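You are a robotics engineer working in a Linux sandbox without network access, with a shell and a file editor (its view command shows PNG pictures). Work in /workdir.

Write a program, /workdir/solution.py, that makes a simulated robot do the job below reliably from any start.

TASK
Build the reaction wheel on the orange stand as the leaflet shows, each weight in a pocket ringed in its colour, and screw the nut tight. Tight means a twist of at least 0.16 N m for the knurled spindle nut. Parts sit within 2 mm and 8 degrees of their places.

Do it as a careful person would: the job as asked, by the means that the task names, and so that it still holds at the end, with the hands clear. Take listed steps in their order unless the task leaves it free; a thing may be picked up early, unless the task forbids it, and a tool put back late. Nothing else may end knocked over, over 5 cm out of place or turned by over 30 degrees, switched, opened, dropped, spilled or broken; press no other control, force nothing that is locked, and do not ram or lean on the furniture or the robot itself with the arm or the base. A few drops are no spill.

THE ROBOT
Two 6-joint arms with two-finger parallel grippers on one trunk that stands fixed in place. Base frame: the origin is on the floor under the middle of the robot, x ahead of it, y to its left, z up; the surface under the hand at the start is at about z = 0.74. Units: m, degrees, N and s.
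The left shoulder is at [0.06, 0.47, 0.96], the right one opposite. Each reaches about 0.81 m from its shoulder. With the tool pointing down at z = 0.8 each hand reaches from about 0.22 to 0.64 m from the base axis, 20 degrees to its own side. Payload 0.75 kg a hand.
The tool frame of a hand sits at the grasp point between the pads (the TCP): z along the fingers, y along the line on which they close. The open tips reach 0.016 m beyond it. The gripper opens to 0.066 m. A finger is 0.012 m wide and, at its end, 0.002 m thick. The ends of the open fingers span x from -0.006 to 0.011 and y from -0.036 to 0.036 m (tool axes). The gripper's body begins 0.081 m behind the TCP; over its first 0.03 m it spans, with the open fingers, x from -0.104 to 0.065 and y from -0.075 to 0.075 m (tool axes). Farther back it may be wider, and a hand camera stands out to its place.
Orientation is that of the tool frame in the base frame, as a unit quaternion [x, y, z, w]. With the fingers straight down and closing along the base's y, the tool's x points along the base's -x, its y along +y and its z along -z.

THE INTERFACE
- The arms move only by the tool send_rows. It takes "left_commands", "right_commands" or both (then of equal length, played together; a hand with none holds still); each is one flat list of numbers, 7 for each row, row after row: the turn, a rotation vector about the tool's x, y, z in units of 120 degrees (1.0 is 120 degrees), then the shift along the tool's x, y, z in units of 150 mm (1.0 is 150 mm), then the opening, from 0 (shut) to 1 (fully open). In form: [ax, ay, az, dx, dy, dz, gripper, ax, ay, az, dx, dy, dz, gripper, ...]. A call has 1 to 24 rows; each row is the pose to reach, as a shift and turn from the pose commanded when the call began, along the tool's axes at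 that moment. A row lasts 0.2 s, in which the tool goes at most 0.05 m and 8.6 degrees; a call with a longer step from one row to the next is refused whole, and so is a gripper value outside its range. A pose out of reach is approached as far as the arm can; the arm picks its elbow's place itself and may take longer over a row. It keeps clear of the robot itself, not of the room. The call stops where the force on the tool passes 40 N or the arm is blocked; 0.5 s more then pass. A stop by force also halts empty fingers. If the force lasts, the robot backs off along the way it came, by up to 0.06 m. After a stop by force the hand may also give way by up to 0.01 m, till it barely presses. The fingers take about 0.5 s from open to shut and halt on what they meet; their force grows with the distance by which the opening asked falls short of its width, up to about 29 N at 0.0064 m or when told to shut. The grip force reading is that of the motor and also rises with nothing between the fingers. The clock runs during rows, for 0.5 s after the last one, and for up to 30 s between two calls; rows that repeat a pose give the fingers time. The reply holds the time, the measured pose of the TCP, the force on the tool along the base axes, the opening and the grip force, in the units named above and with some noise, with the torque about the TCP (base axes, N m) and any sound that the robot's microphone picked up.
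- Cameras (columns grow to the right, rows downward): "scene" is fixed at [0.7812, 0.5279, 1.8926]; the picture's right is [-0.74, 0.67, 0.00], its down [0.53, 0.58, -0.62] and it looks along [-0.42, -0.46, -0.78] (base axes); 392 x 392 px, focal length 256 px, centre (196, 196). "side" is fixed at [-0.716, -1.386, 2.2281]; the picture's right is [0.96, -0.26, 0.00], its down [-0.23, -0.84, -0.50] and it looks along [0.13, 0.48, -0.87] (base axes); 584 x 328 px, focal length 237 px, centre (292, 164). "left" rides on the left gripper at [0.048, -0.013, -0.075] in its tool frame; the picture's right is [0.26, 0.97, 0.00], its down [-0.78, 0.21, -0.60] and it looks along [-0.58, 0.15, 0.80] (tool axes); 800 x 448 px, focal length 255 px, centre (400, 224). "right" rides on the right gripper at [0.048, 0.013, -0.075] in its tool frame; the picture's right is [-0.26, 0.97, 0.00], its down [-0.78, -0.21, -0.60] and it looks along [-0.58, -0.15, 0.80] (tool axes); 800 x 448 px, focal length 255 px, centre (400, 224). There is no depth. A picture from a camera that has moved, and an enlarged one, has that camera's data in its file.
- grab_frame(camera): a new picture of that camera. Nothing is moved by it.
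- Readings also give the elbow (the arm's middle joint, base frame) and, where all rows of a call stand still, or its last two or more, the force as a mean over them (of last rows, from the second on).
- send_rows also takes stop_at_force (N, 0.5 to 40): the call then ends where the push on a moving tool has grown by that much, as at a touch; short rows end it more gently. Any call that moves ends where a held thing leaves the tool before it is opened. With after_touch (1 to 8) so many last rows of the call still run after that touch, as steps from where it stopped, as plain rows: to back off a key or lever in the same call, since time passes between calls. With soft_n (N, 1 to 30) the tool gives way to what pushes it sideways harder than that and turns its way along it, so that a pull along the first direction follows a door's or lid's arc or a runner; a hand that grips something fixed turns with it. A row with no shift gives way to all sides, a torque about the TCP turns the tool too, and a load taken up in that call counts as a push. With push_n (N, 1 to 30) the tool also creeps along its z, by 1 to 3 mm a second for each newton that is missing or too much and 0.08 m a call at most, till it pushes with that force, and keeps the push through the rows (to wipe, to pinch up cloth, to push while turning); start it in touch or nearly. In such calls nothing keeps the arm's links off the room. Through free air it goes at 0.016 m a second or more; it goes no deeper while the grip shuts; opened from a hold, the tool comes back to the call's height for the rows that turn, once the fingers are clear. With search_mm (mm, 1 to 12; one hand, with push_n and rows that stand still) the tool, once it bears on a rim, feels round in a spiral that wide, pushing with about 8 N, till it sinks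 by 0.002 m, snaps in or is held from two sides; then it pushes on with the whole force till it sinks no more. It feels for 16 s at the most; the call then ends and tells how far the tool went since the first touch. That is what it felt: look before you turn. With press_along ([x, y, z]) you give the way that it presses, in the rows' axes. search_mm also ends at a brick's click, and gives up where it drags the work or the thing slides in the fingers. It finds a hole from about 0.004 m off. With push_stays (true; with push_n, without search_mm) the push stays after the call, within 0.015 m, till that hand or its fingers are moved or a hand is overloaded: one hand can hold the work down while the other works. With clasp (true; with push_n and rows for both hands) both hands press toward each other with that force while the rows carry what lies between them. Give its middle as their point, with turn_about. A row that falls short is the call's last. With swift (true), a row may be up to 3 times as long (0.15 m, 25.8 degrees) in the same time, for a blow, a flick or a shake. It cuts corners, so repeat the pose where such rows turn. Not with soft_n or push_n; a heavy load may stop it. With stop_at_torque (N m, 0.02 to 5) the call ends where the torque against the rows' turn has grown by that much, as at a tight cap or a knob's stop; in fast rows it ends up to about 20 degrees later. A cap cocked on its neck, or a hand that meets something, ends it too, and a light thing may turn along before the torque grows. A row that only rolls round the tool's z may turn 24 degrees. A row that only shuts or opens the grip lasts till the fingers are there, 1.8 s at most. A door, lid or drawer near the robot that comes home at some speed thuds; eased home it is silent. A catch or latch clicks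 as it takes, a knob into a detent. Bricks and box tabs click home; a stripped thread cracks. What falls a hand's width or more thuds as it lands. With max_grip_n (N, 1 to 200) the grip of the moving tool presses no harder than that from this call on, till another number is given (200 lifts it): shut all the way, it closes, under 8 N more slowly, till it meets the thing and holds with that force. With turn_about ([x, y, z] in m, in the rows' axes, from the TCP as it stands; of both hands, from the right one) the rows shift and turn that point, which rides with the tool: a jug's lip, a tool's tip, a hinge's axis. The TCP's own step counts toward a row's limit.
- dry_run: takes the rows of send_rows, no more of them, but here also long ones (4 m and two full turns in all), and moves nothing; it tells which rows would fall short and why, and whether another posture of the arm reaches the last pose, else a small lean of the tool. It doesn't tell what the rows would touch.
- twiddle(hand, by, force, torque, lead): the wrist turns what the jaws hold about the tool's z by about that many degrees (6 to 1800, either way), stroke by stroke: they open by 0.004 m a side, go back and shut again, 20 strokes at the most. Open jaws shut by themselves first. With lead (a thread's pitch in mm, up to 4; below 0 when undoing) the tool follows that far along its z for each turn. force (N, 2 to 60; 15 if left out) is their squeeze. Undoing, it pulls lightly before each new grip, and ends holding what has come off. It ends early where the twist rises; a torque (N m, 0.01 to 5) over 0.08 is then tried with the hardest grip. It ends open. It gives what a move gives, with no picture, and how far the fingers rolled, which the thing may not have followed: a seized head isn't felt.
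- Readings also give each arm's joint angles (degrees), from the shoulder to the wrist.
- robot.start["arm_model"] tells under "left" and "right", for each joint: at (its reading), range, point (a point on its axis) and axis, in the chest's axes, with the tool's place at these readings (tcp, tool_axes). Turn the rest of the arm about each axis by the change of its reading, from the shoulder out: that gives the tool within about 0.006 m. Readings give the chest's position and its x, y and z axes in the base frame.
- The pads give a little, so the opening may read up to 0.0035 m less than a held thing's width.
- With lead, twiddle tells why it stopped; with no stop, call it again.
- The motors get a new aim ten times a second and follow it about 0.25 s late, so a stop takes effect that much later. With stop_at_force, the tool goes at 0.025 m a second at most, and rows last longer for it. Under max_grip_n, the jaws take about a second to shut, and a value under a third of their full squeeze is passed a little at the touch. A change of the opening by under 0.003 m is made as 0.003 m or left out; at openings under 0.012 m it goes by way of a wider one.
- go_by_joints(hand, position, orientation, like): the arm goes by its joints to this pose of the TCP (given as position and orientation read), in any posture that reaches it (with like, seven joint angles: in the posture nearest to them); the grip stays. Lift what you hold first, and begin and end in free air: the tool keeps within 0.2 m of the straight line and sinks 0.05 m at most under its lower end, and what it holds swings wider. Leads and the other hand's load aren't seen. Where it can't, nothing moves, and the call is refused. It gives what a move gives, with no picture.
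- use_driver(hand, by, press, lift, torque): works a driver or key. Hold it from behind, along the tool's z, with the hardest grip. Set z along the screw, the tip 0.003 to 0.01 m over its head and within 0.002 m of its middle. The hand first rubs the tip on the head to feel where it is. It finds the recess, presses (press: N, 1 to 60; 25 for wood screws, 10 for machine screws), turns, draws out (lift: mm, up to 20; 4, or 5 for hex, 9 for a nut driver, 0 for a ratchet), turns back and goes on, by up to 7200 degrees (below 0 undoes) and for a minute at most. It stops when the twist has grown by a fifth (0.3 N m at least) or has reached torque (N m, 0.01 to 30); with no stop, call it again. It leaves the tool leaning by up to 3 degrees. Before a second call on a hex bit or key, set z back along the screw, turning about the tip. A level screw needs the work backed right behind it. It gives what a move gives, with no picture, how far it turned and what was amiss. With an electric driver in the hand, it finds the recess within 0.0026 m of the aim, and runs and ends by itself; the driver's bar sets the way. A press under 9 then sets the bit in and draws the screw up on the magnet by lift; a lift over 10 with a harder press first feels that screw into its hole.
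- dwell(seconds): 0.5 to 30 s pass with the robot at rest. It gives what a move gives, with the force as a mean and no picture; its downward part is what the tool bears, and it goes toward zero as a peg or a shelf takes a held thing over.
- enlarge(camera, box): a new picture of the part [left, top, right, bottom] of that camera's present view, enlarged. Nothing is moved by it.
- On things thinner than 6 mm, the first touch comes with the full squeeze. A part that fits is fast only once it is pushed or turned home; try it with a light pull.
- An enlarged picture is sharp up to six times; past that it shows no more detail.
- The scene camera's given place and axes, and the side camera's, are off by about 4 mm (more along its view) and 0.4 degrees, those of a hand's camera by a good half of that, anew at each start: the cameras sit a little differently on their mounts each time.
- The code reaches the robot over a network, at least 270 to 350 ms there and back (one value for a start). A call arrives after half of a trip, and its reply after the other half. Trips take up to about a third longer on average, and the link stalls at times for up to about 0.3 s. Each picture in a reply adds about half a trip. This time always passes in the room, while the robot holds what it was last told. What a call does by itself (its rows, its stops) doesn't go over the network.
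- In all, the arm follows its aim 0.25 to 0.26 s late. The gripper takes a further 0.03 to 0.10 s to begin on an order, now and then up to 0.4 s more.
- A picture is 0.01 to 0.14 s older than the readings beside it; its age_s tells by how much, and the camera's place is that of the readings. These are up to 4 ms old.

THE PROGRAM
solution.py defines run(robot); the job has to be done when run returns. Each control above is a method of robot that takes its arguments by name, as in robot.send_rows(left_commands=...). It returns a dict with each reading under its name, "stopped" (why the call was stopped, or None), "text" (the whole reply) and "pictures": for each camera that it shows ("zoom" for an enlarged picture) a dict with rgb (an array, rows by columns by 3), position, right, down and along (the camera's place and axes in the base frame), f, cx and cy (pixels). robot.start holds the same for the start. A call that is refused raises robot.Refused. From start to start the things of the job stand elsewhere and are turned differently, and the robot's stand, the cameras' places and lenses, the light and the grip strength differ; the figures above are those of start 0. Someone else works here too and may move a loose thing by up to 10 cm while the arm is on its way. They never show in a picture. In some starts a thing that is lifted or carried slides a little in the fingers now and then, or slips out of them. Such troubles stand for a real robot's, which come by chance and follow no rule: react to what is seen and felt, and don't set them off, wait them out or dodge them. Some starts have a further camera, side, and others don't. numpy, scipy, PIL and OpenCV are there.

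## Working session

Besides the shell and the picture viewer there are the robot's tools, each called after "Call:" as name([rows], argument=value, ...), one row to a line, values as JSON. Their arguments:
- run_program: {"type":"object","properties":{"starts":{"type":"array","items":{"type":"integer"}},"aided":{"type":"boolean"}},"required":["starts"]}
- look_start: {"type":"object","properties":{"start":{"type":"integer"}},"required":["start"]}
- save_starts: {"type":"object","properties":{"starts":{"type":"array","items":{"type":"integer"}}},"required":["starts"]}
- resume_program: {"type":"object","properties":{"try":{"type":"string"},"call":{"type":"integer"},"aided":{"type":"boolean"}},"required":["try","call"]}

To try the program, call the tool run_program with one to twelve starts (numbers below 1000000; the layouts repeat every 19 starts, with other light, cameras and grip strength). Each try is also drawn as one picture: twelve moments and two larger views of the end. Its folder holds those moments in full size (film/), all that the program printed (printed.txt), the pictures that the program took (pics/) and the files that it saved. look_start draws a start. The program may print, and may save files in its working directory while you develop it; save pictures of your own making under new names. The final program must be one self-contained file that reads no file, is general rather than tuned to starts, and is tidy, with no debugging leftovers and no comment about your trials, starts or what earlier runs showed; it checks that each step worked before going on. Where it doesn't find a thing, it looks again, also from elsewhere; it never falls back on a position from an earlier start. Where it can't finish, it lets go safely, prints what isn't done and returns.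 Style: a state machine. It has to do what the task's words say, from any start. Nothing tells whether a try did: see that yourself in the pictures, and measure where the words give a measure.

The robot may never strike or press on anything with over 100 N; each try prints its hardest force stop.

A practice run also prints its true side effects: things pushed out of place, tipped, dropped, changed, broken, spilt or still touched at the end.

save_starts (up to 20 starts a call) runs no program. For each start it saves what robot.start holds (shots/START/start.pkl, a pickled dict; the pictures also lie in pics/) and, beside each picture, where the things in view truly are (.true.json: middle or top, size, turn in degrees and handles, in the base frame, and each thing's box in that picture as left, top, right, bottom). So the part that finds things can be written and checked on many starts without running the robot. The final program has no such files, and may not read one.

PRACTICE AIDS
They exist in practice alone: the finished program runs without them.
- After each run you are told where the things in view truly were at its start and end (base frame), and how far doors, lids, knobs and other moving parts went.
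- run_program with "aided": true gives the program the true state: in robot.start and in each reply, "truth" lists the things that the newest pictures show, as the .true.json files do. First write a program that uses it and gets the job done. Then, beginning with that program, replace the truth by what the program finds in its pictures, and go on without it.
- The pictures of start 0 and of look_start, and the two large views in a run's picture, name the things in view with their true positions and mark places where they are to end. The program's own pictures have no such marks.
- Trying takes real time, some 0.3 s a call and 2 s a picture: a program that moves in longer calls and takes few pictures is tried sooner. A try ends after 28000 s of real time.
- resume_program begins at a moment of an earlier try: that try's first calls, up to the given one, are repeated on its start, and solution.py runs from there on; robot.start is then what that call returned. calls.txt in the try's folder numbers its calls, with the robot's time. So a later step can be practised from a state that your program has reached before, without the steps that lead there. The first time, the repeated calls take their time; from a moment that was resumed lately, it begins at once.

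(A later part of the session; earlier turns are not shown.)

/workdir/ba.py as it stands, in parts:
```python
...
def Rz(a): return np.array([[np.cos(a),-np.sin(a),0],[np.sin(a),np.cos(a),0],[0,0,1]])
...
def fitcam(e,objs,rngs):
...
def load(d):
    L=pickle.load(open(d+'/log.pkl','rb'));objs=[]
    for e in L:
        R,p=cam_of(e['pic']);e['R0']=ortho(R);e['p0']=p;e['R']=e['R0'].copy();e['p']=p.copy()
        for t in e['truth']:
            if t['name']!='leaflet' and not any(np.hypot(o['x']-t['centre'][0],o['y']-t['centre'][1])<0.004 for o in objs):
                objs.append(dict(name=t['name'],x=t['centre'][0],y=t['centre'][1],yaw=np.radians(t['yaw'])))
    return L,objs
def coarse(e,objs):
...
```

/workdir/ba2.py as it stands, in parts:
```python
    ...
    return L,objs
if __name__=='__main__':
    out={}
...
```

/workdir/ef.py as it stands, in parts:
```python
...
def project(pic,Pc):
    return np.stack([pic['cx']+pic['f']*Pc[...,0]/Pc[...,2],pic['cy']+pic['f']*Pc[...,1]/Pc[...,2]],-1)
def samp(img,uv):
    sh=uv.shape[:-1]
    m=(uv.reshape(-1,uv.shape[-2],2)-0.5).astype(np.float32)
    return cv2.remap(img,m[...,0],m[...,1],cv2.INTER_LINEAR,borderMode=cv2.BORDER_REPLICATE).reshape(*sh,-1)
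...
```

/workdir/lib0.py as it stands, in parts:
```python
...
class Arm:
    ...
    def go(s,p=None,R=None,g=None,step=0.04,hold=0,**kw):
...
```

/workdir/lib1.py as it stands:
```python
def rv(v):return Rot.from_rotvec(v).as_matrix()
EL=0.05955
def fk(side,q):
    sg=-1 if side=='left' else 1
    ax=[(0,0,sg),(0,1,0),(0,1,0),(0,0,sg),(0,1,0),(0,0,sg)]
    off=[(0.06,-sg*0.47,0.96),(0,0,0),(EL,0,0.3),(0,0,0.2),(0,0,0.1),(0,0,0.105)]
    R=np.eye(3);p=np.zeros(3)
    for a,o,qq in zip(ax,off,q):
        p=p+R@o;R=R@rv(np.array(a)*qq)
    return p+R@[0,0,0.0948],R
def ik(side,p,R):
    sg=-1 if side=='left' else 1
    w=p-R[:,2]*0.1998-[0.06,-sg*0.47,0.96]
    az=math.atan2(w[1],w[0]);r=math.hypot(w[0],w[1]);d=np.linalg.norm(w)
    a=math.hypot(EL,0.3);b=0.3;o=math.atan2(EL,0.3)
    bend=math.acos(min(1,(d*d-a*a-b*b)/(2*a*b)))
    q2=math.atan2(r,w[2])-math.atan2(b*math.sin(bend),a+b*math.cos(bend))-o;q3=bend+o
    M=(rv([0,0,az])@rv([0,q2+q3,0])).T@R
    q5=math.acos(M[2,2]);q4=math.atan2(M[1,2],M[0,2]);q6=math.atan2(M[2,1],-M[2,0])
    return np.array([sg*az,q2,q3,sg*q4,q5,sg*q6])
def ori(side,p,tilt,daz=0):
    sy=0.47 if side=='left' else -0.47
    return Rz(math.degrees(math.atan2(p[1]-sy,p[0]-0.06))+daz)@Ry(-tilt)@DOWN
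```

View /workdir/tmp/v.png

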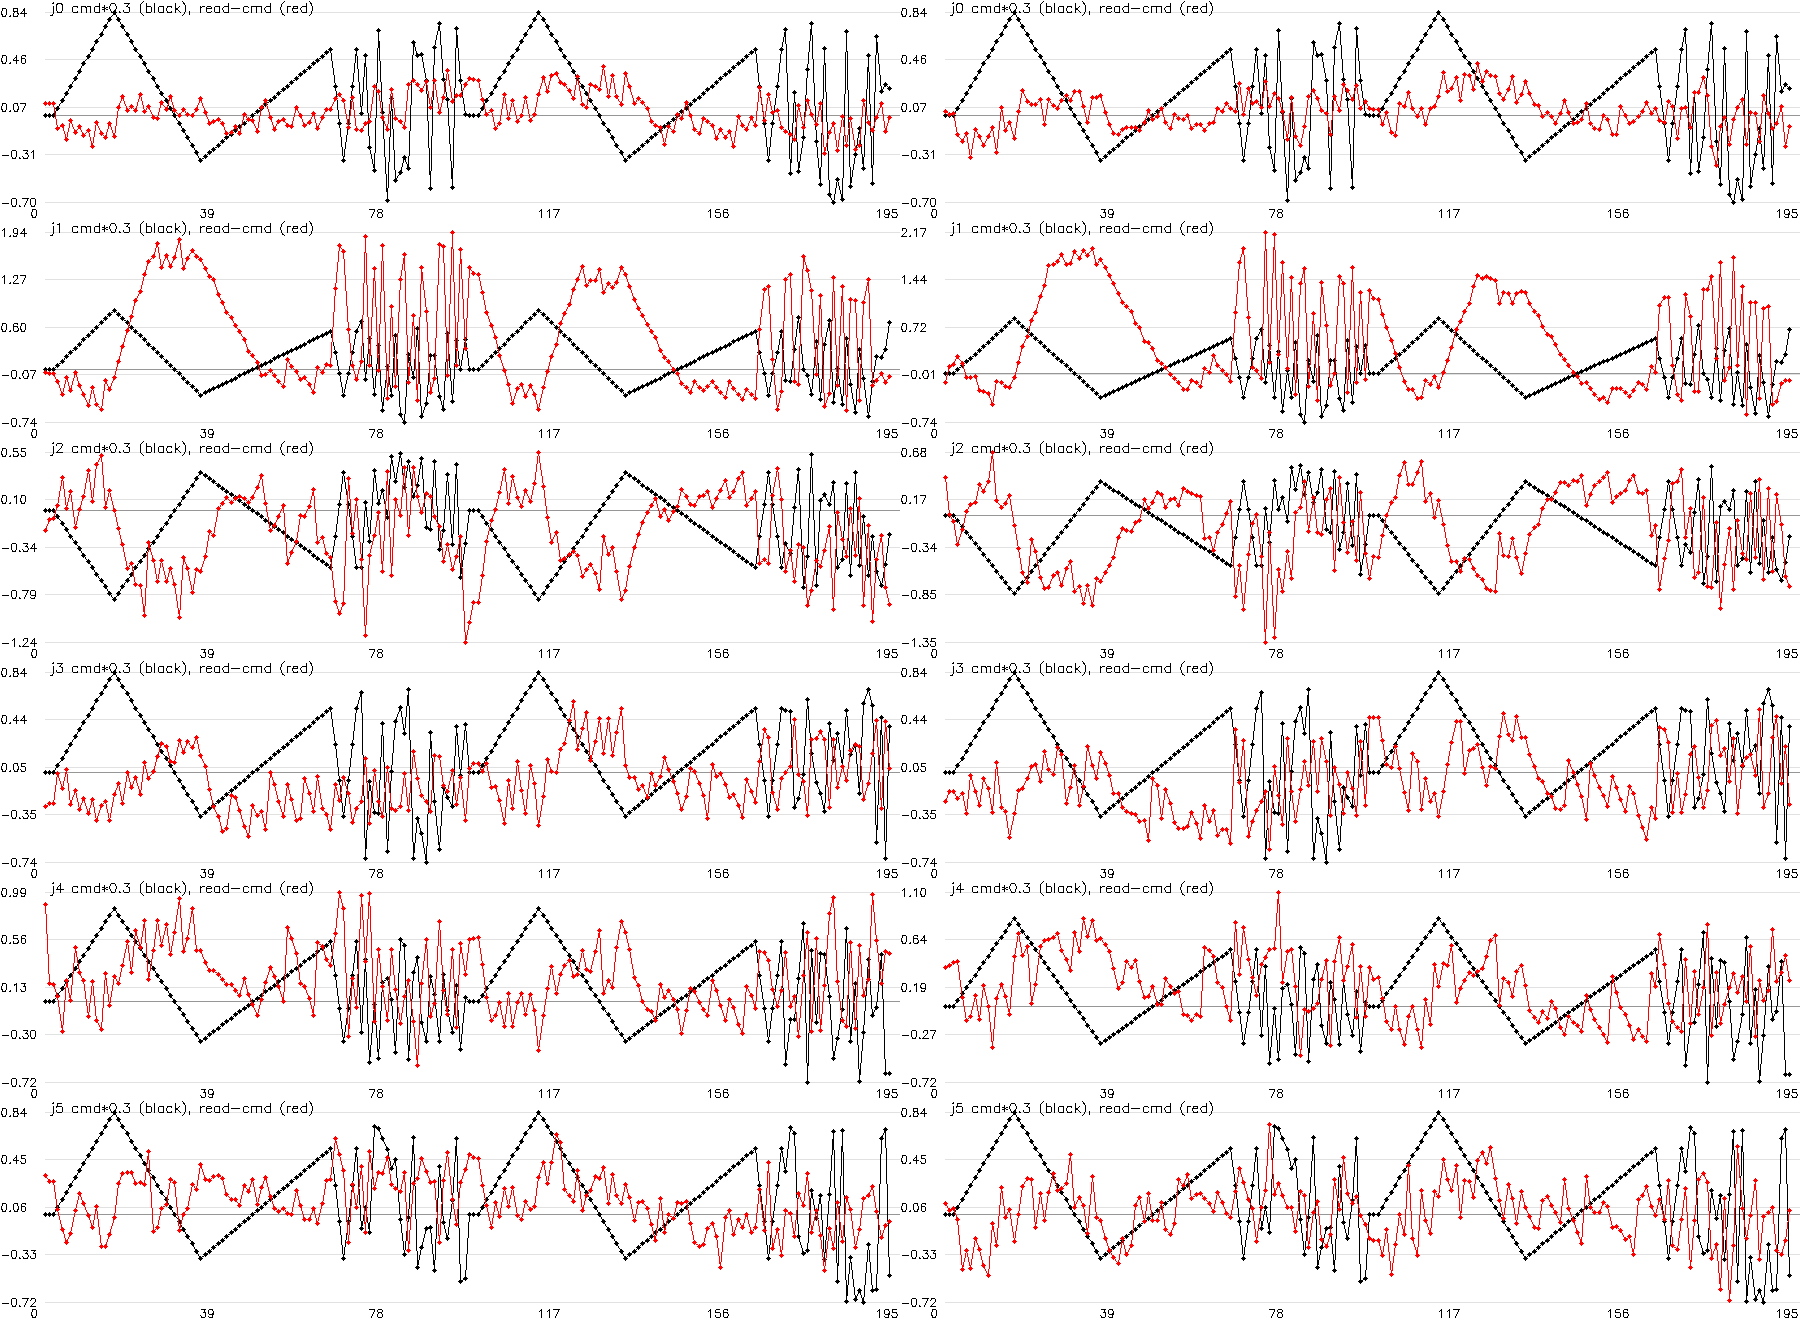

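```bash
cd /workdir; python3 - <<'EOF'
import pickle,numpy as np
exec(open('lib0.py').read());exec(open('lib1.py').read())
np.set_printoptions(precision=2,suppress=True,linewidth=190)
L=pickle.load(open('runs/006_start0/log.pkl','rb'))
q0=L[0]['q']
for i,e in enumerate(L[:72]):
    p,R=fk('left',e['q']);r=e['read']
    print(i,np.degrees(e['q']-q0)[0].round(1),np.degrees(e['qr']-q0),r['left_joint angles'],(np.array(r['left_position'])-p)*1000,r['left_ft_force'],e['t'])
EOF
```

```text
0 0.0 [ 0.1  -0.04 -0.19 -0.28  0.88  0.32] [40.1, 35.3, 0.0, 71.5, -0.3, 58.8, 0.3] [-1.6  1.2  0.7] [-1.8, 0.7, 0.5] 4.1
1 0.0 [ 0.1  -0.06 -0.08 -0.25  0.17  0.27] [40.1, 35.3, 0.0, 71.5, -0.3, 58.3, 0.3] [-0.2 -0.1  0.9] [-1.6, 1.0, -0.2] 5.1
2 0.0 [ 0.1  -0.05 -0.07 -0.25  0.15  0.27] [40.1, 35.3, 0.0, 71.5, -0.3, 58.3, 0.3] [-0.2 -0.1  0.8] [-0.6, 0.3, -0.3] 6.1
3 0.2 [ 0.1   0.04 -0.15  0.19  0.24  0.24] [40.1, 35.4, 0.0, 71.5, 0.1, 58.3, 0.3] [0.5  0.89 1.25] [-2.8, 1.0, -0.2] 7.1
4 0.4 [ 0.32  0.04 -0.09  0.27  0.13  0.28] [40.3, 35.4, 0.0, 71.5, 0.1, 58.3, 0.4] [0.61 0.97 1.91] [-1.4, 0.9, 0.1] 8.1
5 0.6 [ 0.41  0.48 -0.58  0.63  0.79  0.37] [40.4, 35.8, 0.0, 71.0, 0.6, 58.9, 0.4] [0.73 1.75 0.86] [-3.2, 3.2, 0.1] 9.1
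6 0.8 [ 0.76  0.51 -0.62  0.54  0.81  0.65] [40.7, 35.9, 0.0, 71.0, 0.6, 58.9, 0.5] [0.36 1.22 1.81] [-1.3, 2.1, 1.1] 10.1
7 1.0 [ 0.86  0.96 -1.16  0.86  1.49  1.03] [40.8, 36.3, 0.0, 70.4, 0.8, 59.6, 1.0] [0.51 1.89 0.86] [-2.9, 2.6, -0.6] 11.1
8 1.2 [ 1.11  0.98 -1.19  0.9   1.47  1.37] [41.1, 36.3, 0.0, 70.4, 0.8, 59.6, 1.4] [0.66 1.74 1.9 ] [-2.5, 1.6, -0.9] 12.1
9 1.4 [ 1.24  1.05 -1.27  1.19  1.59  1.49] [41.2, 36.4, 0.0, 70.4, 1.2, 59.6, 1.5] [0.83 2.19 2.45] [-2.2, 2.2, -0.2] 13.2
10 1.6 [ 1.48  1.09 -1.22  1.26  1.47  1.59] [41.4, 36.4, 0.0, 70.4, 1.2, 59.6, 1.6] [0.92 2.13 2.89] [-2.1, 1.8, 1.5] 14.2
11 1.8 [ 1.55  1.55 -1.71  1.58  1.98  1.69] [41.5, 36.9, 0.0, 69.9, 1.5, 60.1, 1.7] [1.51 2.77 1.73] [-3.3, 3.1, -0.8] 15.2
12 2.0 [ 1.94  1.51 -1.57  1.6   1.83  2.07] [41.9, 36.9, 0.0, 69.9, 1.5, 60.1, 2.0] [0.52 1.9  2.36] [-2.4, 2.6, 1.4] 16.2
13 2.2 [ 2.05  1.63 -1.68  1.93  1.95  1.94] [42.0, 37.0, 0.0, 69.9, 1.9, 60.1, 2.0] [0.83 2.32 2.7 ] [-2.3, 1.1, 0.6] 17.2
14 2.4 [ 2.22  2.24 -2.37  2.16  2.65  2.14] [42.1, 37.5, 0.0, 69.4, 2.2, 60.6, 2.0] [1.06 2.33 1.13] [-2.4, 3.4, 0.0] 18.2
15 2.6 [ 2.54  2.31 -2.41  2.21  2.57  2.43] [42.5, 37.7, 0.0, 69.2, 2.2, 60.7, 2.3] [0.91 1.63 1.67] [-2.1, 2.6, 1.0] 19.2
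16 2.8 [ 2.63  2.69 -2.8   2.62  3.03  2.78] [42.6, 38.1, 0.0, 68.6, 2.5, 61.3, 2.9] [1.06 2.03 0.9 ] [-4.1, 2.5, 0.6] 20.2
17 2.6 [ 2.67  2.71 -2.77  2.51  2.76  2.85] [42.6, 38.1, 0.0, 68.6, 2.5, 61.0, 2.8] [-0.19 -0.37 -0.23] [0.8, -1.7, 1.0] 21.2
18 2.4 [ 2.56  2.72 -2.72  2.15  2.73  2.73] [42.5, 38.1, 0.0, 68.7, 2.2, 61.0, 2.7] [-0.54 -0.57 -1.57] [0.4, -0.5, 0.6] 22.3
19 2.2 [ 2.24  2.75 -2.75  2.21  2.74  2.54] [42.2, 38.1, 0.0, 68.7, 2.1, 61.0, 2.5] [-0.27 -0.38 -2.6 ] [-0.4, 0.4, 0.5] 23.3
20 2.0 [ 2.07  2.75 -2.5   1.88  2.27  2.34] [42.0, 38.1, 0.0, 69.1, 1.8, 60.4, 2.3] [ 0.12 -0.6  -4.64] [2.6, -2.0, -0.1] 24.3
21 1.8 [ 1.84  2.77 -2.5   1.76  2.44  2.05] [41.8, 38.1, 0.0, 69.0, 1.8, 60.6, 2.0] [-0.29 -0.13 -5.97] [1.0, -1.0, 0.0] 25.3
22 1.6 [ 1.77  2.71 -2.31  1.42  2.09  1.86] [41.7, 38.1, 0.0, 69.1, 1.4, 60.3, 1.8] [-0.58 -1.07 -7.11] [1.8, -2.5, 0.1] 26.3
23 1.4 [ 1.44  2.75 -2.39  1.48  2.14  1.65] [41.4, 38.1, 0.0, 69.1, 1.4, 60.3, 1.7] [-0.07 -0.81 -8.05] [1.8, -2.1, -0.3] 27.3
24 1.2 [ 1.28  2.72 -1.5   1.15  1.4   1.71] [41.2, 38.1, 0.0, 70.1, 1.1, 59.6, 1.6] [ -1.44   0.44 -13.3 ] [3.5, -2.7, -1.1] 28.3
25 1.0 [ 0.99  2.6  -1.47  1.01  1.46  0.86] [40.9, 38.0, 0.0, 70.1, 1.0, 59.5, 0.9] [ -1.09   1.09 -13.34] [3.5, -2.6, -0.9] 29.3
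26 0.8 [ 0.78  2.58 -1.46  0.94  1.53  0.69] [40.7, 37.9, 0.0, 70.1, 1.0, 59.6, 0.6] [ -1.44   0.92 -14.09] [2.1, -3.0, -2.2] 30.3
27 0.6 [ 0.7   2.04 -1.07  0.85  1.1   0.65] [40.7, 37.4, 0.0, 70.4, 0.8, 59.3, 0.6] [ -2.17  -0.45 -11.74] [4.3, -3.4, -0.4] 31.3
28 0.4 [ 0.45  2.01 -1.06  0.62  1.1   0.48] [40.4, 37.4, 0.0, 70.5, 0.6, 59.3, 0.5] [ -1.69  -0.03 -12.49] [3.0, -2.9, -0.7] 32.3
29 0.2 [ 0.35  1.66 -0.74  0.29  0.63  0.49] [40.3, 37.0, 0.0, 70.9, 0.3, 58.8, 0.4] [ -1.7   -0.91 -11.45] [4.2, -4.3, -0.5] 33.3
30 0.0 [ 0.04  1.59 -0.7   0.08  0.62  0.26] [40.0, 36.9, 0.0, 70.9, 0.1, 58.8, 0.2] [ -1.   0. -12.] [3.7, -2.1, -1.1] 34.3
31 -0.2 [-0.19  1.64 -0.81  0.07  0.73 -0.33] [39.8, 36.9, 0.0, 70.9, 0.0, 58.7, -0.4] [ -0.98  -0.3  -12.86] [2.9, -3.3, -1.0] 35.3
32 -0.4 [-0.35  1.03 -0.04 -0.23  0.05 -0.4 ] [39.6, 36.4, 0.0, 71.6, -0.2, 58.1, -0.5] [ -1.56  -0.   -11.81] [3.3, -3.2, -0.9] 36.4
33 -0.6 [-0.59  0.96  0.05 -0.34 -0.03 -0.55] [39.4, 36.3, 0.0, 71.6, -0.4, 58.1, -0.5] [ -1.51   0.09 -12.57] [3.8, -2.7, -1.5] 37.4
34 -0.8 [-0.8   0.88  0.03 -0.59  0.04 -0.55] [39.1, 36.2, 0.0, 71.7, -0.6, 58.1, -0.7] [ -1.26   0.27 -12.64] [4.1, -3.2, -1.0] 38.4
35 -1.0 [-0.95  0.6   0.44 -0.71 -0.53 -0.79] [39.0, 35.9, 0.0, 72.1, -0.7, 57.5, -0.8] [ -1.5   -0.55 -12.8 ] [4.1, -2.8, -1.1] 39.4
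36 -1.2 [-1.06  0.36  0.63 -1.05 -0.74 -0.79] [38.9, 35.8, 0.0, 72.1, -1.0, 57.5, -0.9] [ -1.62  -0.98 -12.27] [3.8, -3.3, -1.7] 40.4
37 -1.1 [-1.08  0.32  0.67 -1.05 -0.74 -0.81] [38.8, 35.7, 0.0, 72.2, -1.0, 57.5, -0.9] [ -0.86   0.24 -11.68] [3.9, -4.5, -0.6] 41.4
38 -1.0 [-1.07  0.32  0.81 -1.14 -0.72 -0.72] [38.9, 35.7, 0.0, 72.3, -1.1, 57.4, -0.9] [ -0.6    1.85 -12.  ] [4.2, -3.6, -0.9] 42.4
39 -0.9 [-0.95  0.37  0.67 -1.18 -0.62 -0.59] [39.0, 35.7, 0.0, 72.3, -1.1, 57.4, -0.7] [ -0.23   1.86 -11.22] [3.9, -3.1, -0.4] 43.4
40 -0.8 [-0.83  0.26  0.82 -1.17 -0.56 -0.48] [39.1, 35.6, 0.0, 72.4, -1.1, 57.6, -0.6] [ -0.86   2.47 -10.64] [-0.9, 1.3, -0.8] 44.4
41 -0.7 [-0.76  0.25  0.77 -1.19 -0.5  -0.4 ] [39.2, 35.6, 0.0, 72.3, -1.1, 57.7, -0.6] [-0.39  2.98 -9.86] [0.5, 1.0, -0.3] 45.5
42 -0.6 [-0.74  0.2   0.73 -1.06 -0.44 -0.44] [39.2, 35.6, 0.0, 72.3, -1.1, 57.7, -0.4] [ 0.09  3.49 -8.67] [1.8, -0.7, -0.8] 46.5
43 -0.5 [-0.63  0.24  0.58 -0.69 -0.34 -0.38] [39.3, 35.6, 0.0, 72.1, -0.6, 57.8, -0.4] [-0.24  2.6  -7.79] [-0.7, 1.2, -1.2] 47.6
44 -0.4 [-0.49  0.22  0.51 -0.6  -0.3  -0.27] [39.5, 35.6, 0.0, 72.1, -0.6, 57.8, -0.4] [-0.36  2.2  -6.81] [-1.0, 2.3, -0.5] 48.6
45 -0.3 [-0.45  0.24  0.43 -0.61 -0.24 -0.23] [39.5, 35.6, 0.0, 72.1, -0.6, 57.8, -0.3] [ 0.33  2.8  -6.14] [-0.1, -0.8, 0.2] 49.6
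46 -0.2 [-0.19  0.22  0.31 -0.64  0.01  0.04] [39.7, 35.5, 0.0, 71.9, -0.6, 58.1, 0.0] [-0.58  2.1  -4.96] [-1.9, 1.5, -0.8] 50.6
47 -0.1 [-0.13  0.15  0.17 -0.63 -0.04  0.09] [39.8, 35.5, 0.0, 71.7, -0.6, 58.1, 0.1] [ 0.51  2.   -2.98] [-1.7, 2.1, -1.1] 51.6
48 0.0 [-0.04  0.19  0.12 -0.27 -0.03  0.29] [39.9, 35.5, 0.0, 71.7, -0.1, 58.1, 0.1] [ 0.2  1.4 -2.6] [-0.1, 0.4, 0.1] 52.6
49 0.1 [-0.03  0.2   0.12 -0.25 -0.02  0.18] [39.9, 35.5, 0.0, 71.7, -0.1, 58.1, 0.1] [ 0.9   2.3  -2.12] [0.7, -0.5, 0.2] 53.6
50 0.2 [ 0.26  0.11  0.13 -0.12  0.22  0.42] [40.2, 35.5, 0.0, 71.6, -0.1, 58.5, 0.5] [-1.    1.29 -1.15] [-3.6, 2.1, 0.4] 54.6
51 0.3 [ 0.42  0.23 -0.23 -0.17  0.47  0.6 ] [40.3, 35.6, 0.0, 71.4, -0.2, 58.5, 0.6] [-0.5   0.68  0.13] [-3.5, 2.1, -1.4] 55.6
52 0.4 [ 0.39  0.39 -0.59  0.4   0.71  0.55] [40.3, 35.7, 0.0, 71.0, 0.3, 58.8, 0.6] [0.01 0.17 0.91] [-3.1, 2.8, 0.2] 56.6
53 0.5 [ 0.39  0.42 -0.64  0.4   0.73  0.55] [40.3, 35.7, 0.0, 71.0, 0.3, 58.8, 0.6] [0.91 1.06 1.38] [-3.0, 2.9, -0.1] 57.6
54 0.6 [ 0.56  0.43 -0.65  0.37  0.74  0.62] [40.5, 35.7, 0.0, 70.9, 0.3, 58.8, 0.6] [0.73 0.85 1.86] [-3.1, 2.4, 0.7] 58.6
55 0.7 [ 0.67  0.46 -0.65  0.33  0.71  0.75] [40.6, 35.8, 0.0, 70.9, 0.3, 58.8, 0.7] [0.94 1.04 2.03] [-2.9, 1.4, 0.4] 59.6
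56 0.8 [ 0.72  0.95 -1.29  0.7   1.47  0.8 ] [40.6, 36.2, 0.0, 70.4, 0.7, 59.5, 0.7] [0.66 0.82 0.91] [-2.0, 2.1, -0.9] 60.8
57 0.9 [ 0.81  0.95 -1.3   0.68  1.47  0.9 ] [40.7, 36.3, 0.0, 70.4, 0.7, 59.5, 0.8] [0.98 1.2  1.38] [-1.3, 1.4, 0.9] 61.8
58 1.0 [ 1.07  0.98 -1.29  0.6   1.43  1.19] [41.0, 36.3, 0.0, 70.3, 0.7, 59.5, 1.1] [0.31 0.39 1.56] [-2.5, 2.0, 0.2] 62.8
59 1.1 [ 1.1   0.96 -1.15  0.72  1.27  1.17] [41.1, 36.4, 0.0, 70.3, 0.7, 59.5, 1.2] [0.63 0.96 1.53] [-2.7, 2.3, 0.9] 63.8
60 1.2 [ 1.12  1.09 -1.25  1.16  1.34  1.16] [41.1, 36.4, 0.0, 70.3, 1.1, 59.5, 1.2] [0.56 0.74 1.3 ] [-2.2, 1.9, 0.2] 64.8
61 1.3 [ 1.24  1.09 -1.26  1.13  1.33  1.26] [41.2, 36.5, 0.0, 70.3, 1.1, 59.5, 1.2] [0.7  0.82 1.77] [-1.8, 2.3, 0.1] 65.8
62 1.4 [ 1.42  1.08 -1.21  1.08  1.28  1.45] [41.3, 36.5, 0.0, 70.3, 1.1, 59.5, 1.4] [0.43 0.69 2.05] [-1.9, 2.3, 0.2] 66.8
63 1.5 [ 1.39  1.53 -1.8   1.47  2.03  1.43] [41.4, 36.9, 0.0, 69.8, 1.4, 60.1, 1.4] [0.47 1.06 1.02] [-3.3, 3.5, -0.2] 68.0
64 1.6 [ 1.58  1.56 -1.86  1.3   2.09  1.69] [41.5, 36.9, 0.0, 69.7, 1.4, 60.1, 1.6] [0.42 1.03 1.49] [-1.5, 2.0, 1.1] 69.0
65 1.7 [ 1.75  1.78 -2.11  1.36  2.08  1.98] [41.7, 37.1, 0.0, 69.4, 1.3, 60.2, 1.9] [0.76 0.   1.26] [-3.1, 2.8, -0.5] 70.0
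66 1.8 [ 1.85  1.86 -2.24  1.33  2.13  2.09] [41.8, 37.2, 0.0, 69.4, 1.3, 60.2, 2.0] [1.31 0.07 1.63] [-3.3, 2.4, 0.5] 71.0
67 0.8 [ 0.94  1.94 -1.66  0.7   1.42  1.42] [40.9, 37.2, 0.0, 70.1, 0.7, 59.4, 1.4] [-0.24 -1.18 -6.69] [3.4, -1.6, -0.4] 72.0
68 -0.2 [-0.03  1.55 -0.77 -0.43  0.79  0.3 ] [39.9, 36.9, 0.0, 70.8, -0.4, 58.9, 0.3] [ -1.28  -0.2  -12.26] [4.4, -3.0, -0.5] 73.0
69 -1.2 [-1.07  0.46  0.33 -1.24 -0.36 -0.84] [38.9, 35.8, 0.0, 71.8, -1.2, 57.9, -0.9] [ -1.12  -0.48 -11.87] [4.3, -3.1, -0.2] 74.1
70 -0.2 [-0.29  0.37  0.5  -0.37 -0.51 -0.43] [39.6, 35.8, 0.0, 71.9, -0.4, 57.8, -0.5] [ 0.02  1.8  -7.06] [0.0, -0.1, -0.2] 75.1
71 0.8 [ 0.95  0.86 -1.02  0.39  1.01  1.05] [40.9, 36.3, 0.0, 70.5, 0.4, 59.2, 0.9] [ 0.06 -0.38  0.51] [-3.7, 2.4, -0.8] 76.1
```

```bash
cd /workdir; python3 - <<'EOF'
import pickle,numpy as np
from scipy.spatial.transform import Rotation as Rot
np.set_printoptions(precision=5,suppress=True,linewidth=190)
D,G=pickle.load(open('tmp/ba3.pkl','rb'))
for side in ('left','right'):
    ps=[];Rs=[]
    for s in D:
        for e in D[s][0]:
            if e['side']==side:
                Rt=Rot.from_quat(e['read'][side+'_orientation']).as_matrix();ps.append(Rt.T@(e['p0']-e['read'][side+'_position']));Rs.append(Rt.T@e['R0'])
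    print(side,np.median(ps,0),np.std(ps,0));print(Rot.from_matrix(Rs).mean().as_matrix().T, Rot.from_matrix(Rs).mean().as_euler('ZYX',degrees=True),Rot.from_matrix(Rs).mean().as_euler('ZXZ',degrees=True))
EOF
cat lib0.py lib1.py > solution.py; cat >> solution.py <<'EOF'
LOG=[]
def proj(pic,P):
    d=np.array(P)-pic['position']; z=d@pic['along']
    return pic['cx']+pic['f']*(d@pic['right'])/z, pic['cy']+pic['f']*(d@pic['down'])/z
DQ=np.radians([1.21,-0.08,0.31,-2.93,-1.07,2.07])
def run(robot):
    L=Arm(robot,'left'); Rr=Arm(robot,'right')
    def log(arm,tag,pic,r): LOG.append(dict(tag=tag,side=arm.side,pic=pic,read={k:v for k,v in arm.last.items() if k.startswith(arm.side)},truth=r.get('truth')))
    def snap(arm,tag):
        r=robot.grab_frame(camera=arm.side);log(arm,tag,r['pictures'][arm.side],r)
    def zoom(arm,tag,u,v,w):
        h=w*.56;r=robot.enlarge(camera=arm.side,box=[int(u-w/2),int(max(0,v-h/2)),int(u+w/2),int(max(0,v-h/2)+h)]);log(arm,tag,r['pictures']['zoom'],r)
    Rr.go([0.3,-0.4,0.9]);L.go([0.3,0.4,0.9])
    for a in (L,Rr):
        for g in (1,0.7,0.4,0.2,0):
            a.go(g=g,hold=4);snap(a,'finger')
            if g in (1,0.4): zoom(a,'fingerz',400,180,240)
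        a.go(g=1)
    def tgo(p,R,**k):
        return L.go(*fk('left',ik('left',np.array(p),R)-DQ),**k)
    def view(c,tilt,daz,dist,tag,w,rx=-0.3):
        c=np.array(c);R=ori('left',c,tilt,daz);ray=np.array([rx,0.08,1.0]); ray/=np.linalg.norm(ray)
        tgo(c-R@(np.array([0.048,-0.013,-0.075])+ray*dist),R,hold=2);snap(L,tag)
        M=np.array([[0.26,0.97,0],[-0.78,0.21,-0.6],[-0.58,0.15,0.8]])@ray
        zoom(L,tag+'z',400+255*M[0]/M[2],224+255*M[1]/M[2],w)
    S=[0.492,0.110,0.805]
    L.go([0.4,0.2,0.95])
    view(S,0,40,0.17,'stand',150,-0.1);view(S,20,40,0.17,'stand',220);view(S,40,40,0.17,'stand',220);view(S,40,-30,0.17,'stand',220);view(S,0,-40,0.17,'stand',150,-0.05)
    L.go([0.4,0.2,0.95])
    W=[0.555,0.369,0.755]
    view(W,0,0,0.125,'wheel',280,-0.15);view(W,0,-40,0.125,'wheel',140,-0.05);view(W,25,0,0.14,'wheel',240)
    view([0.4,0.207,0.745],0,0,0.125,'spacer',140,-0.1);view([0.4,0.207,0.745],25,0,0.14,'spacer',140)
    view([0.513,0.229,0.745],0,0,0.125,'nut',140,-0.05);view([0.513,0.229,0.745],25,0,0.14,'nut',140)
    L.go([0.3,0.3,0.95]);Rr.go([0.4,-0.2,0.95])
    c=np.array([0.589,-0.025,0.746]);R=ori('right',c,35,0)
    Rr.go(c-R[:,2]*0.06+R[:,0]*0.0,R,hold=2);snap(Rr,'disc');zoom(Rr,'discz',400,130,200)
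    pickle.dump(LOG,open('log.pkl','wb'))
EOF
```

```text
left [ 0.0476  -0.01269 -0.07486] [0.00027 0.00022 0.00019]
[[ 0.25586  0.96671 -0.00012]
 [-0.77575  0.20524 -0.59673]
 [-0.57685  0.15277  0.80244]] [ 75.17563   0.00659 -36.6362 ] [-104.83324   36.6362  -179.98895]
right [ 0.04788  0.01308 -0.0747 ] [0.00041 0.00056 0.00022]
[[-0.2573   0.96633  0.00018]
 [-0.77522 -0.2063  -0.59705]
 [-0.57691 -0.15376  0.8022 ]] [104.90964  -0.01033 -36.65891] [-75.07647  36.65891 179.98269]
```

Call:
run_program(starts=[0], aided=true)

```text
start 0: the program ran to its end; ended at 85 s after 71 calls; force stops 0; side effects: none; picture: runs/007_start0/film.png
truly, at the start (base frame, m): spacer ring middle [0.4, 0.207, 0.745], turned -93.0 degrees; pocketed reaction wheel middle [0.555, 0.369, 0.751], turned -61.0 degrees; brass rim weight middle [0.371, -0.063, 0.75], turned -86.0 degrees; steel rim weight middle [0.369, 0.055, 0.75], turned -113.0 degrees; aluminium rim weight middle [0.327, -0.113, 0.75], turned -63.0 degrees; steel rim weight middle [0.552, -0.109, 0.75], turned -74.0 degrees; brass rim weight middle [0.382, -0.005, 0.75], turned -55.0 degrees; steel rim weight middle [0.397, -0.145, 0.75], turned -106.0 degrees; steel rim weight middle [0.497, -0.061, 0.75], turned -85.0 degrees; clamp disc middle [0.589, -0.025, 0.746], turned -84.0 degrees; knurled spindle nut middle [0.513, 0.229, 0.747], turned -57.0 degrees
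truly, at the end (base frame, m): pocketed reaction wheel middle [0.555, 0.369, 0.751], turned -61.0 degrees; steel rim weight middle [0.552, -0.109, 0.75], turned -74.0 degrees; clamp disc middle [0.589, -0.025, 0.746], turned -84.0 degrees; knurled spindle nut middle [0.513, 0.229, 0.747], turned -57.0 degrees; leaflet middle [0.773, 0.233, 0.873], turned -95.0 degrees
```

```bash
cd /workdir; python3 - <<'EOF'
import pickle,numpy as np,cv2
from PIL import Image
L=pickle.load(open('runs/007_start0/log.pkl','rb'))
print([(i,e['tag'],e['read'][e['side']+'_finger_gap']) for i,e in enumerate(L)])
def m(idx,out,cols=2):
    ims=[L[i]['pic']['rgb'] for i in idx];ims=[(255*(x/255.)**0.6).astype('u1') for x in ims]
    Image.fromarray(np.vstack([np.hstack(ims[i:i+cols]) for i in range(0,len(ims),cols)])).save(out)
m([0,1,3,4,5,6],'tmp/v.png')
m([15,17,19,23,25,27],'tmp/v2.png')
EOF
```

```text
[(0, 'finger', 0.066), (1, 'fingerz', 0.066), (2, 'finger', 0.0461), (3, 'finger', 0.0259), (4, 'fingerz', 0.0259), (5, 'finger', 0.013), (6, 'finger', 0.0), (7, 'finger', 0.066), (8, 'fingerz', 0.066), (9, 'finger', 0.0461), (10, 'finger', 0.0259), (11, 'fingerz', 0.0259), (12, 'finger', 0.013), (13, 'finger', 0.0), (14, 'stand', 0.0658), (15, 'standz', 0.0658), (16, 'stand', 0.0658), (17, 'standz', 0.0658), (18, 'stand', 0.0658), (19, 'standz', 0.0658), (20, 'stand', 0.0658), (21, 'standz', 0.0658), (22, 'stand', 0.0658), (23, 'standz', 0.0658), (24, 'wheel', 0.0658), (25, 'wheelz', 0.0658), (26, 'wheel', 0.0658), (27, 'wheelz', 0.0658), (28, 'wheel', 0.0658), (29, 'wheelz', 0.0658), (30, 'spacer', 0.0658), (31, 'spacerz', 0.0658), (32, 'spacer', 0.0658), (33, 'spacerz', 0.0658), (34, 'nut', 0.0658), (35, 'nutz', 0.0658), (36, 'nut', 0.0658), (37, 'nutz', 0.0658), (38, 'disc', 0.0658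), (39, 'discz', 0.0658)]
```

View /workdir/tmp/v.png

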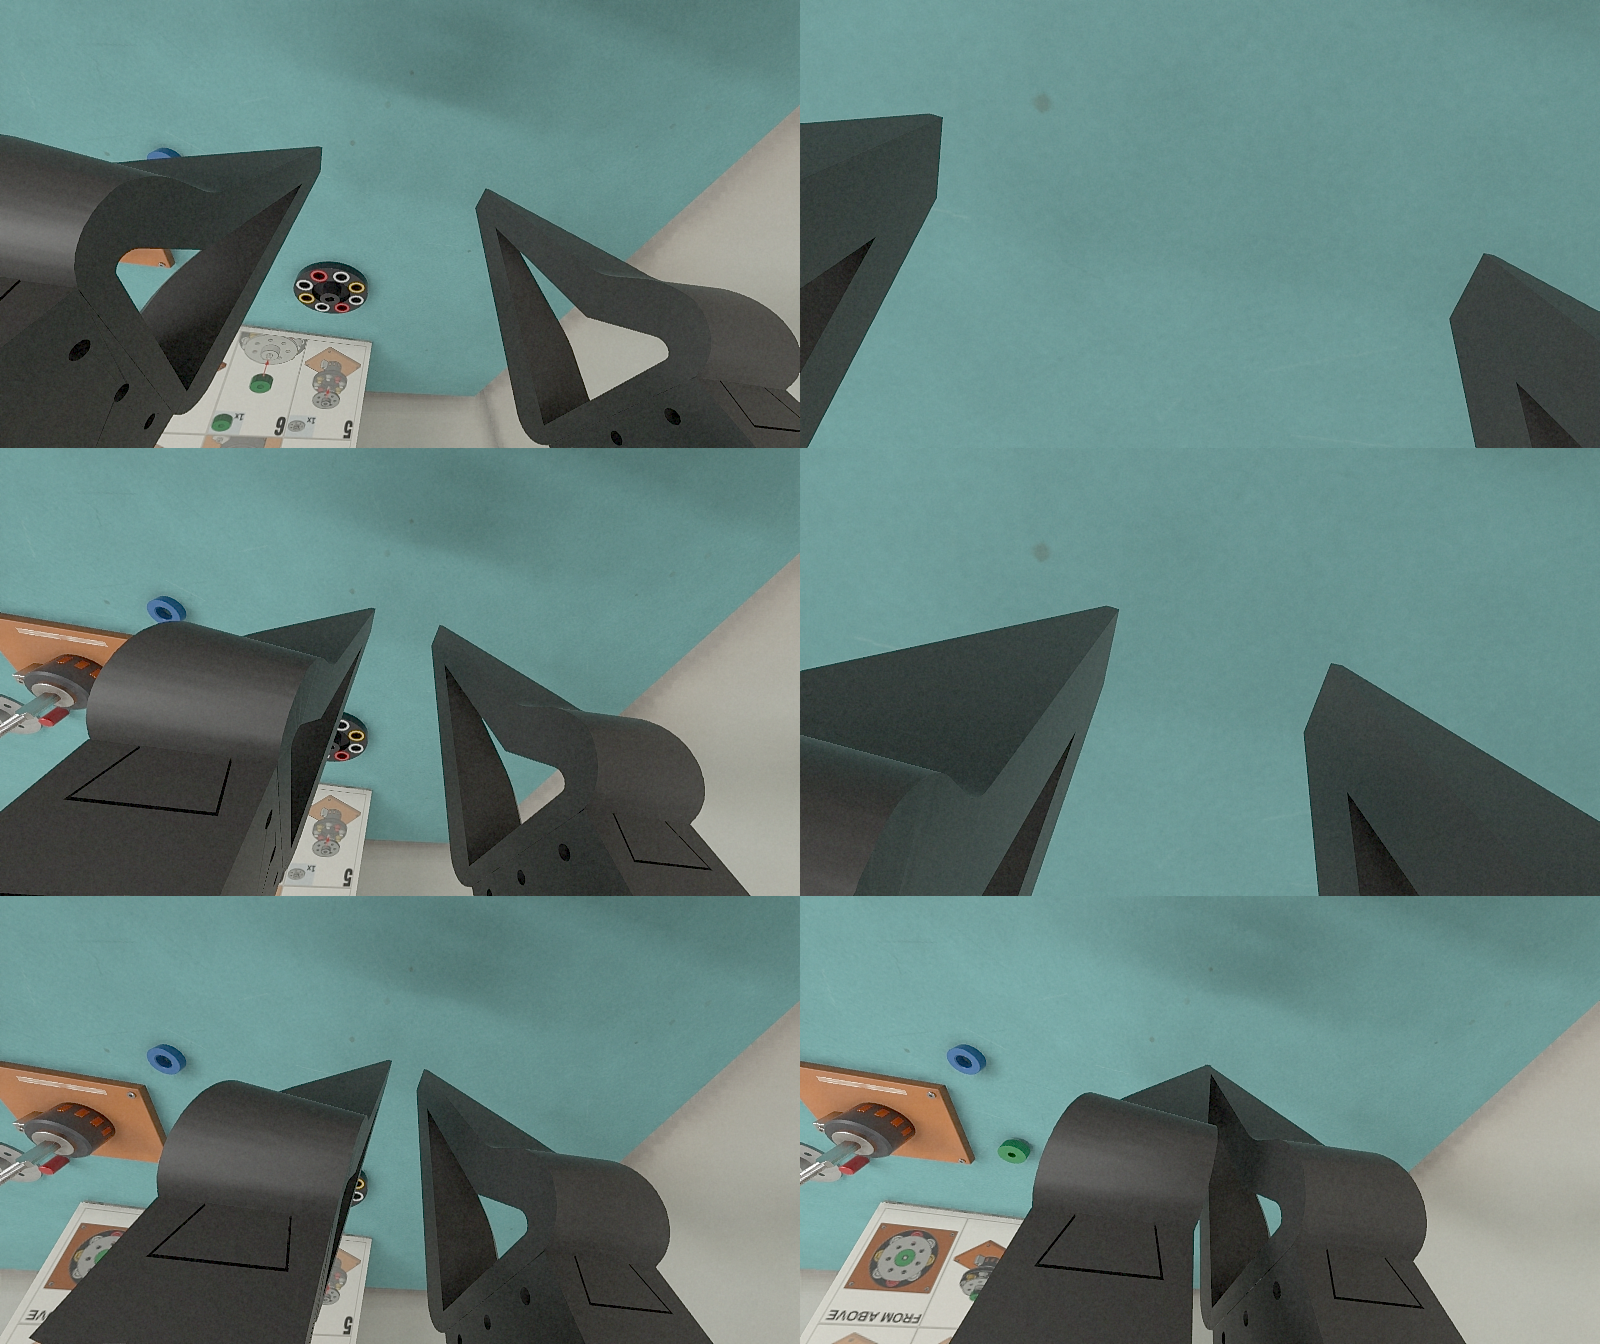

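View /workdir/tmp/v2.png

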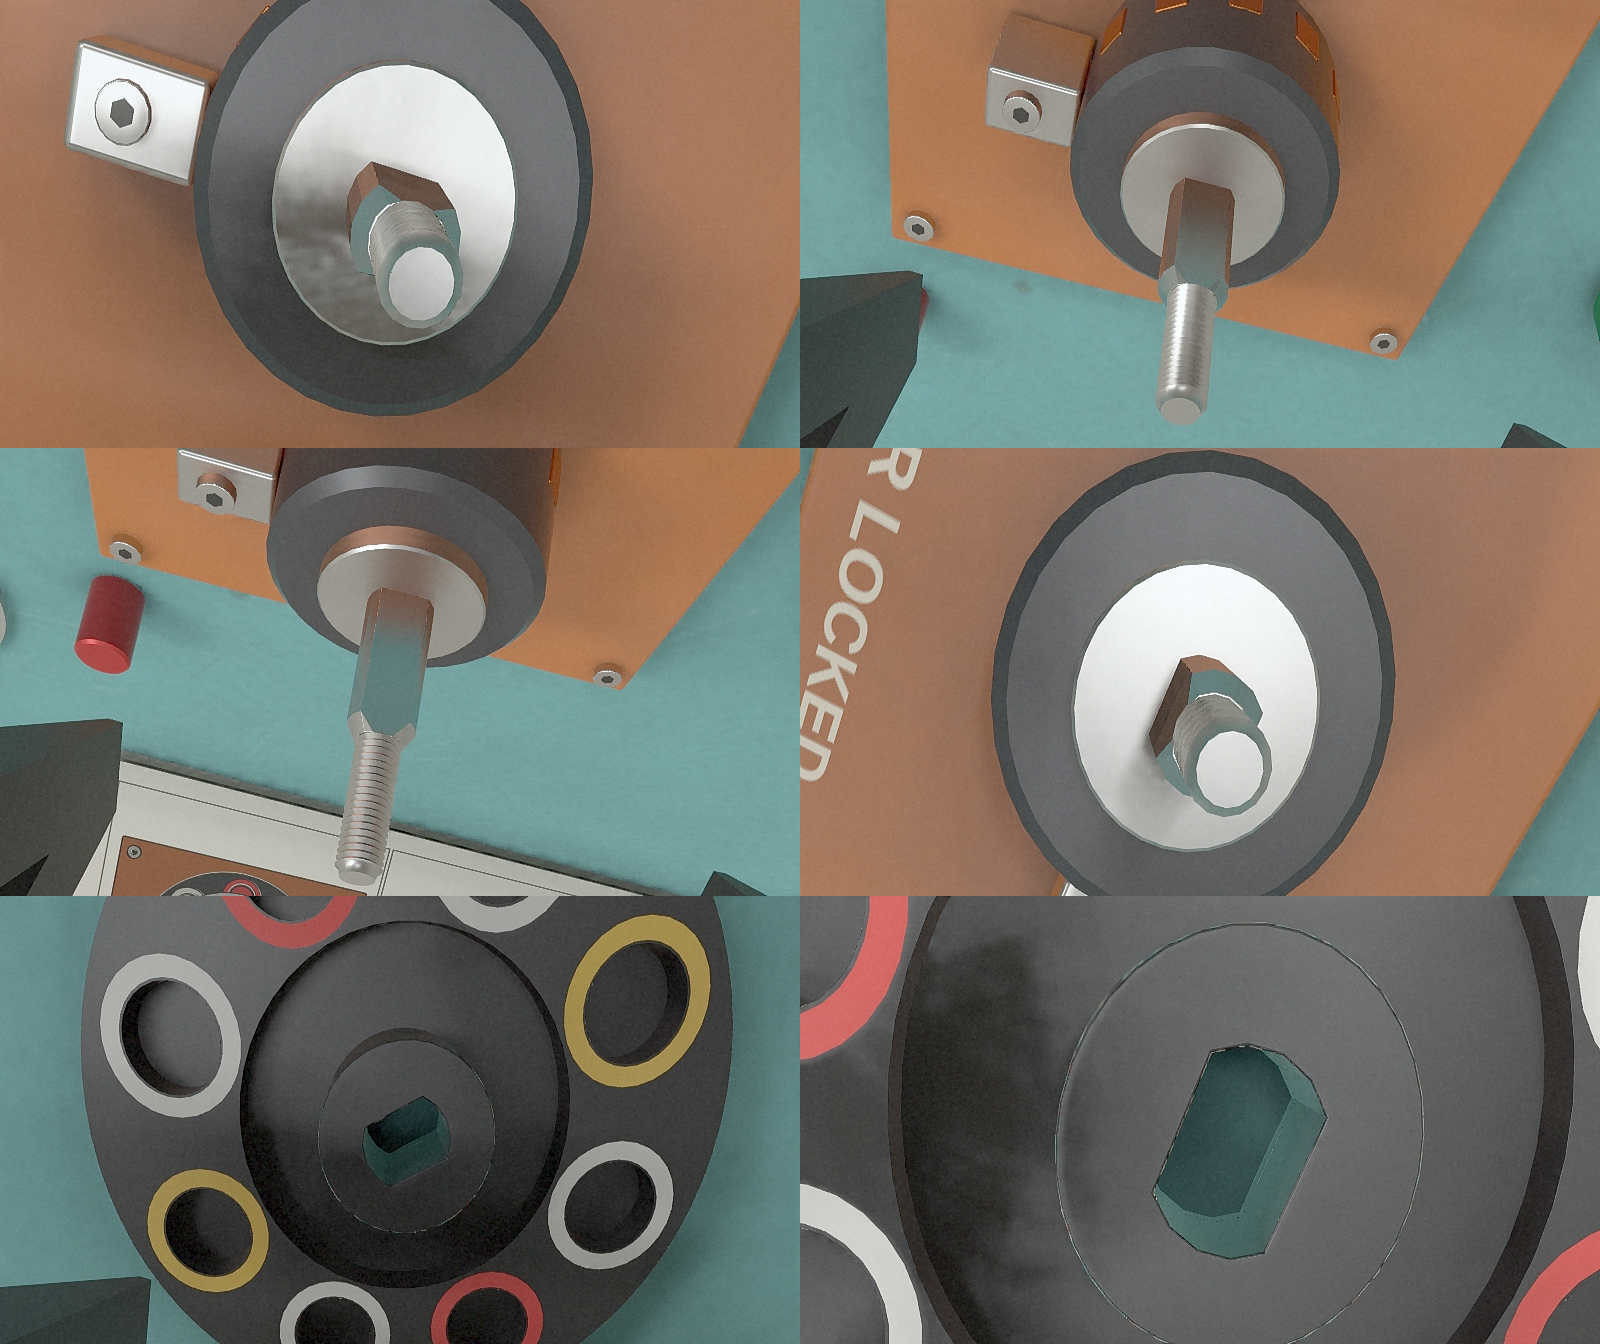

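```bash
cd /workdir; cat > g1.py <<'EOF'
from ba2 import *
D,G3=pickle.load(open('tmp/ba3.pkl','rb'));G.update(G3);G.update(canr=0.023,canz=0.035)
objs=D[0][1]
L,_=load('runs/007_start0')
for i in range(14,40,2):
    e=L[i];coarse(e,objs);q=fitcam(e,objs,[8,5,3,2,1.5]);z=L[i+1];z['R']=e['R'];z['p']=e['p'];print(i,q,(e['p']-e['p0'])*1000)
pickle.dump((L,objs),open('tmp/g1.pkl','wb'))
EOF
python3 g1.py; cat > g2.py <<'EOF'
from ba2 import *
L,objs=pickle.load(open('tmp/g1.pkl','rb'))
def rect(e,o,a,b,xr,yr,s=12,step=2):
    xs=np.arange(xr[0],xr[1],1/s)+.5/s;ys=np.arange(yr[1],yr[0],-1/s)-.5/s
    P=np.array(o)+xs[None,:,None]*np.array(a)/1000+ys[:,None,None]*np.array(b)/1000
    im=samp(e['pic']['rgb'],project(e['pic'],(P-e['p'])@e['R']));im=(255*(im/255.)**0.6).astype('u1')
    for x in range(xr[0],xr[1]):
        for y in range(yr[0],yr[1]):
            u,v=int((x-xr[0])*s),int((yr[1]-y)*s)
            if x%step==0 and y%step==0: cv2.circle(im,(u,v),1 if x%10 and y%10 else 2,(255,255,0) if x%10 and y%10 else (255,0,255),-1)
    for y in range(yr[0],yr[1]):
        if y%10==0:cv2.putText(im,str(y),(2,int((yr[1]-y)*s)),0,0.5,(255,255,255))
    return im
def side(e,c,xr,yr,**k):
    d=e['p']-c;d[2]=0;d/=np.linalg.norm(d);return rect(e,c,[-d[1],d[0],0],[0,0,1],xr,yr,**k)
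ob=lambda n:[np.array([o['x'],o['y'],0.74]) for o in objs if n in o['name']][0]
if __name__=='__main__':
    S=ob('stand')
    Image.fromarray(np.hstack([side(L[i],S,(-26,26),(20,100),s=12) for i in (17,19,21)])).save('tmp/v.png')
    W=ob('wheel');ya=[o['yaw'] for o in objs if 'wheel' in o['name']][0];a=Rz(ya)[:,0];b=Rz(ya)[:,1];print(np.degrees(ya))
    r=lambda i,o,z,a=(1,0,0),b=(0,1,0):rect(L[i],o+[0,0,z/1000],a,b,(-16,16),(-16,16),s=16,step=1)
    Image.fromarray(np.vstack([np.hstack([r(15,S,40),r(23,S,40),r(27,W,23,a,b)]),np.hstack([r(31,ob('spacer'),10),r(35,ob('nut'),15),r(39,ob('disc'),13)])])).save('tmp/v2.png')
EOF
python3 g2.py
```

```text
14 (np.int64(427), np.float64(0.09099670232866447)) [-2.7822 -8.7727 -3.0667]
16 (np.int64(178), np.float64(0.10733451692603263)) [-3.2728 -7.4943 -0.8135]
18 (np.int64(439), np.float64(0.11781799311119631)) [-5.4519 -9.9698  0.4635]
20 (np.int64(158), np.float64(0.09492140592984528)) [-6.4019 -2.9732 -1.9912]
22 (np.int64(164), np.float64(0.0787498335296152)) [-5.2846 -6.2177 -0.277 ]
24 (np.int64(239), np.float64(0.1195348337126788)) [-2.6207 -6.1915 -0.9579]
26 (np.int64(207), np.float64(0.11650984636097063)) [-2.8338 -5.1077  0.5747]
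28 (np.int64(211), np.float64(0.09855157160661876)) [-3.2192 -6.8265 -0.1407]
30 (np.int64(161), np.float64(0.11801958768956429)) [-3.7507 -4.7067 -1.4463]
32 (np.int64(22), np.float64(0.4679353267076759)) [ 1.0694  8.1346 -1.0769]
34 (np.int64(181), np.float64(0.1118622504372311)) [-3.7484 -5.8708 -1.6459]
36 (np.int64(306), np.float64(0.08905357886174484)) [-4.3181 -6.3411 -0.4716]
38 (np.int64(27), np.float64(0.18750012169658353)) [ 4.0139  0.1219 -2.4357]
-60.64711974831828
```

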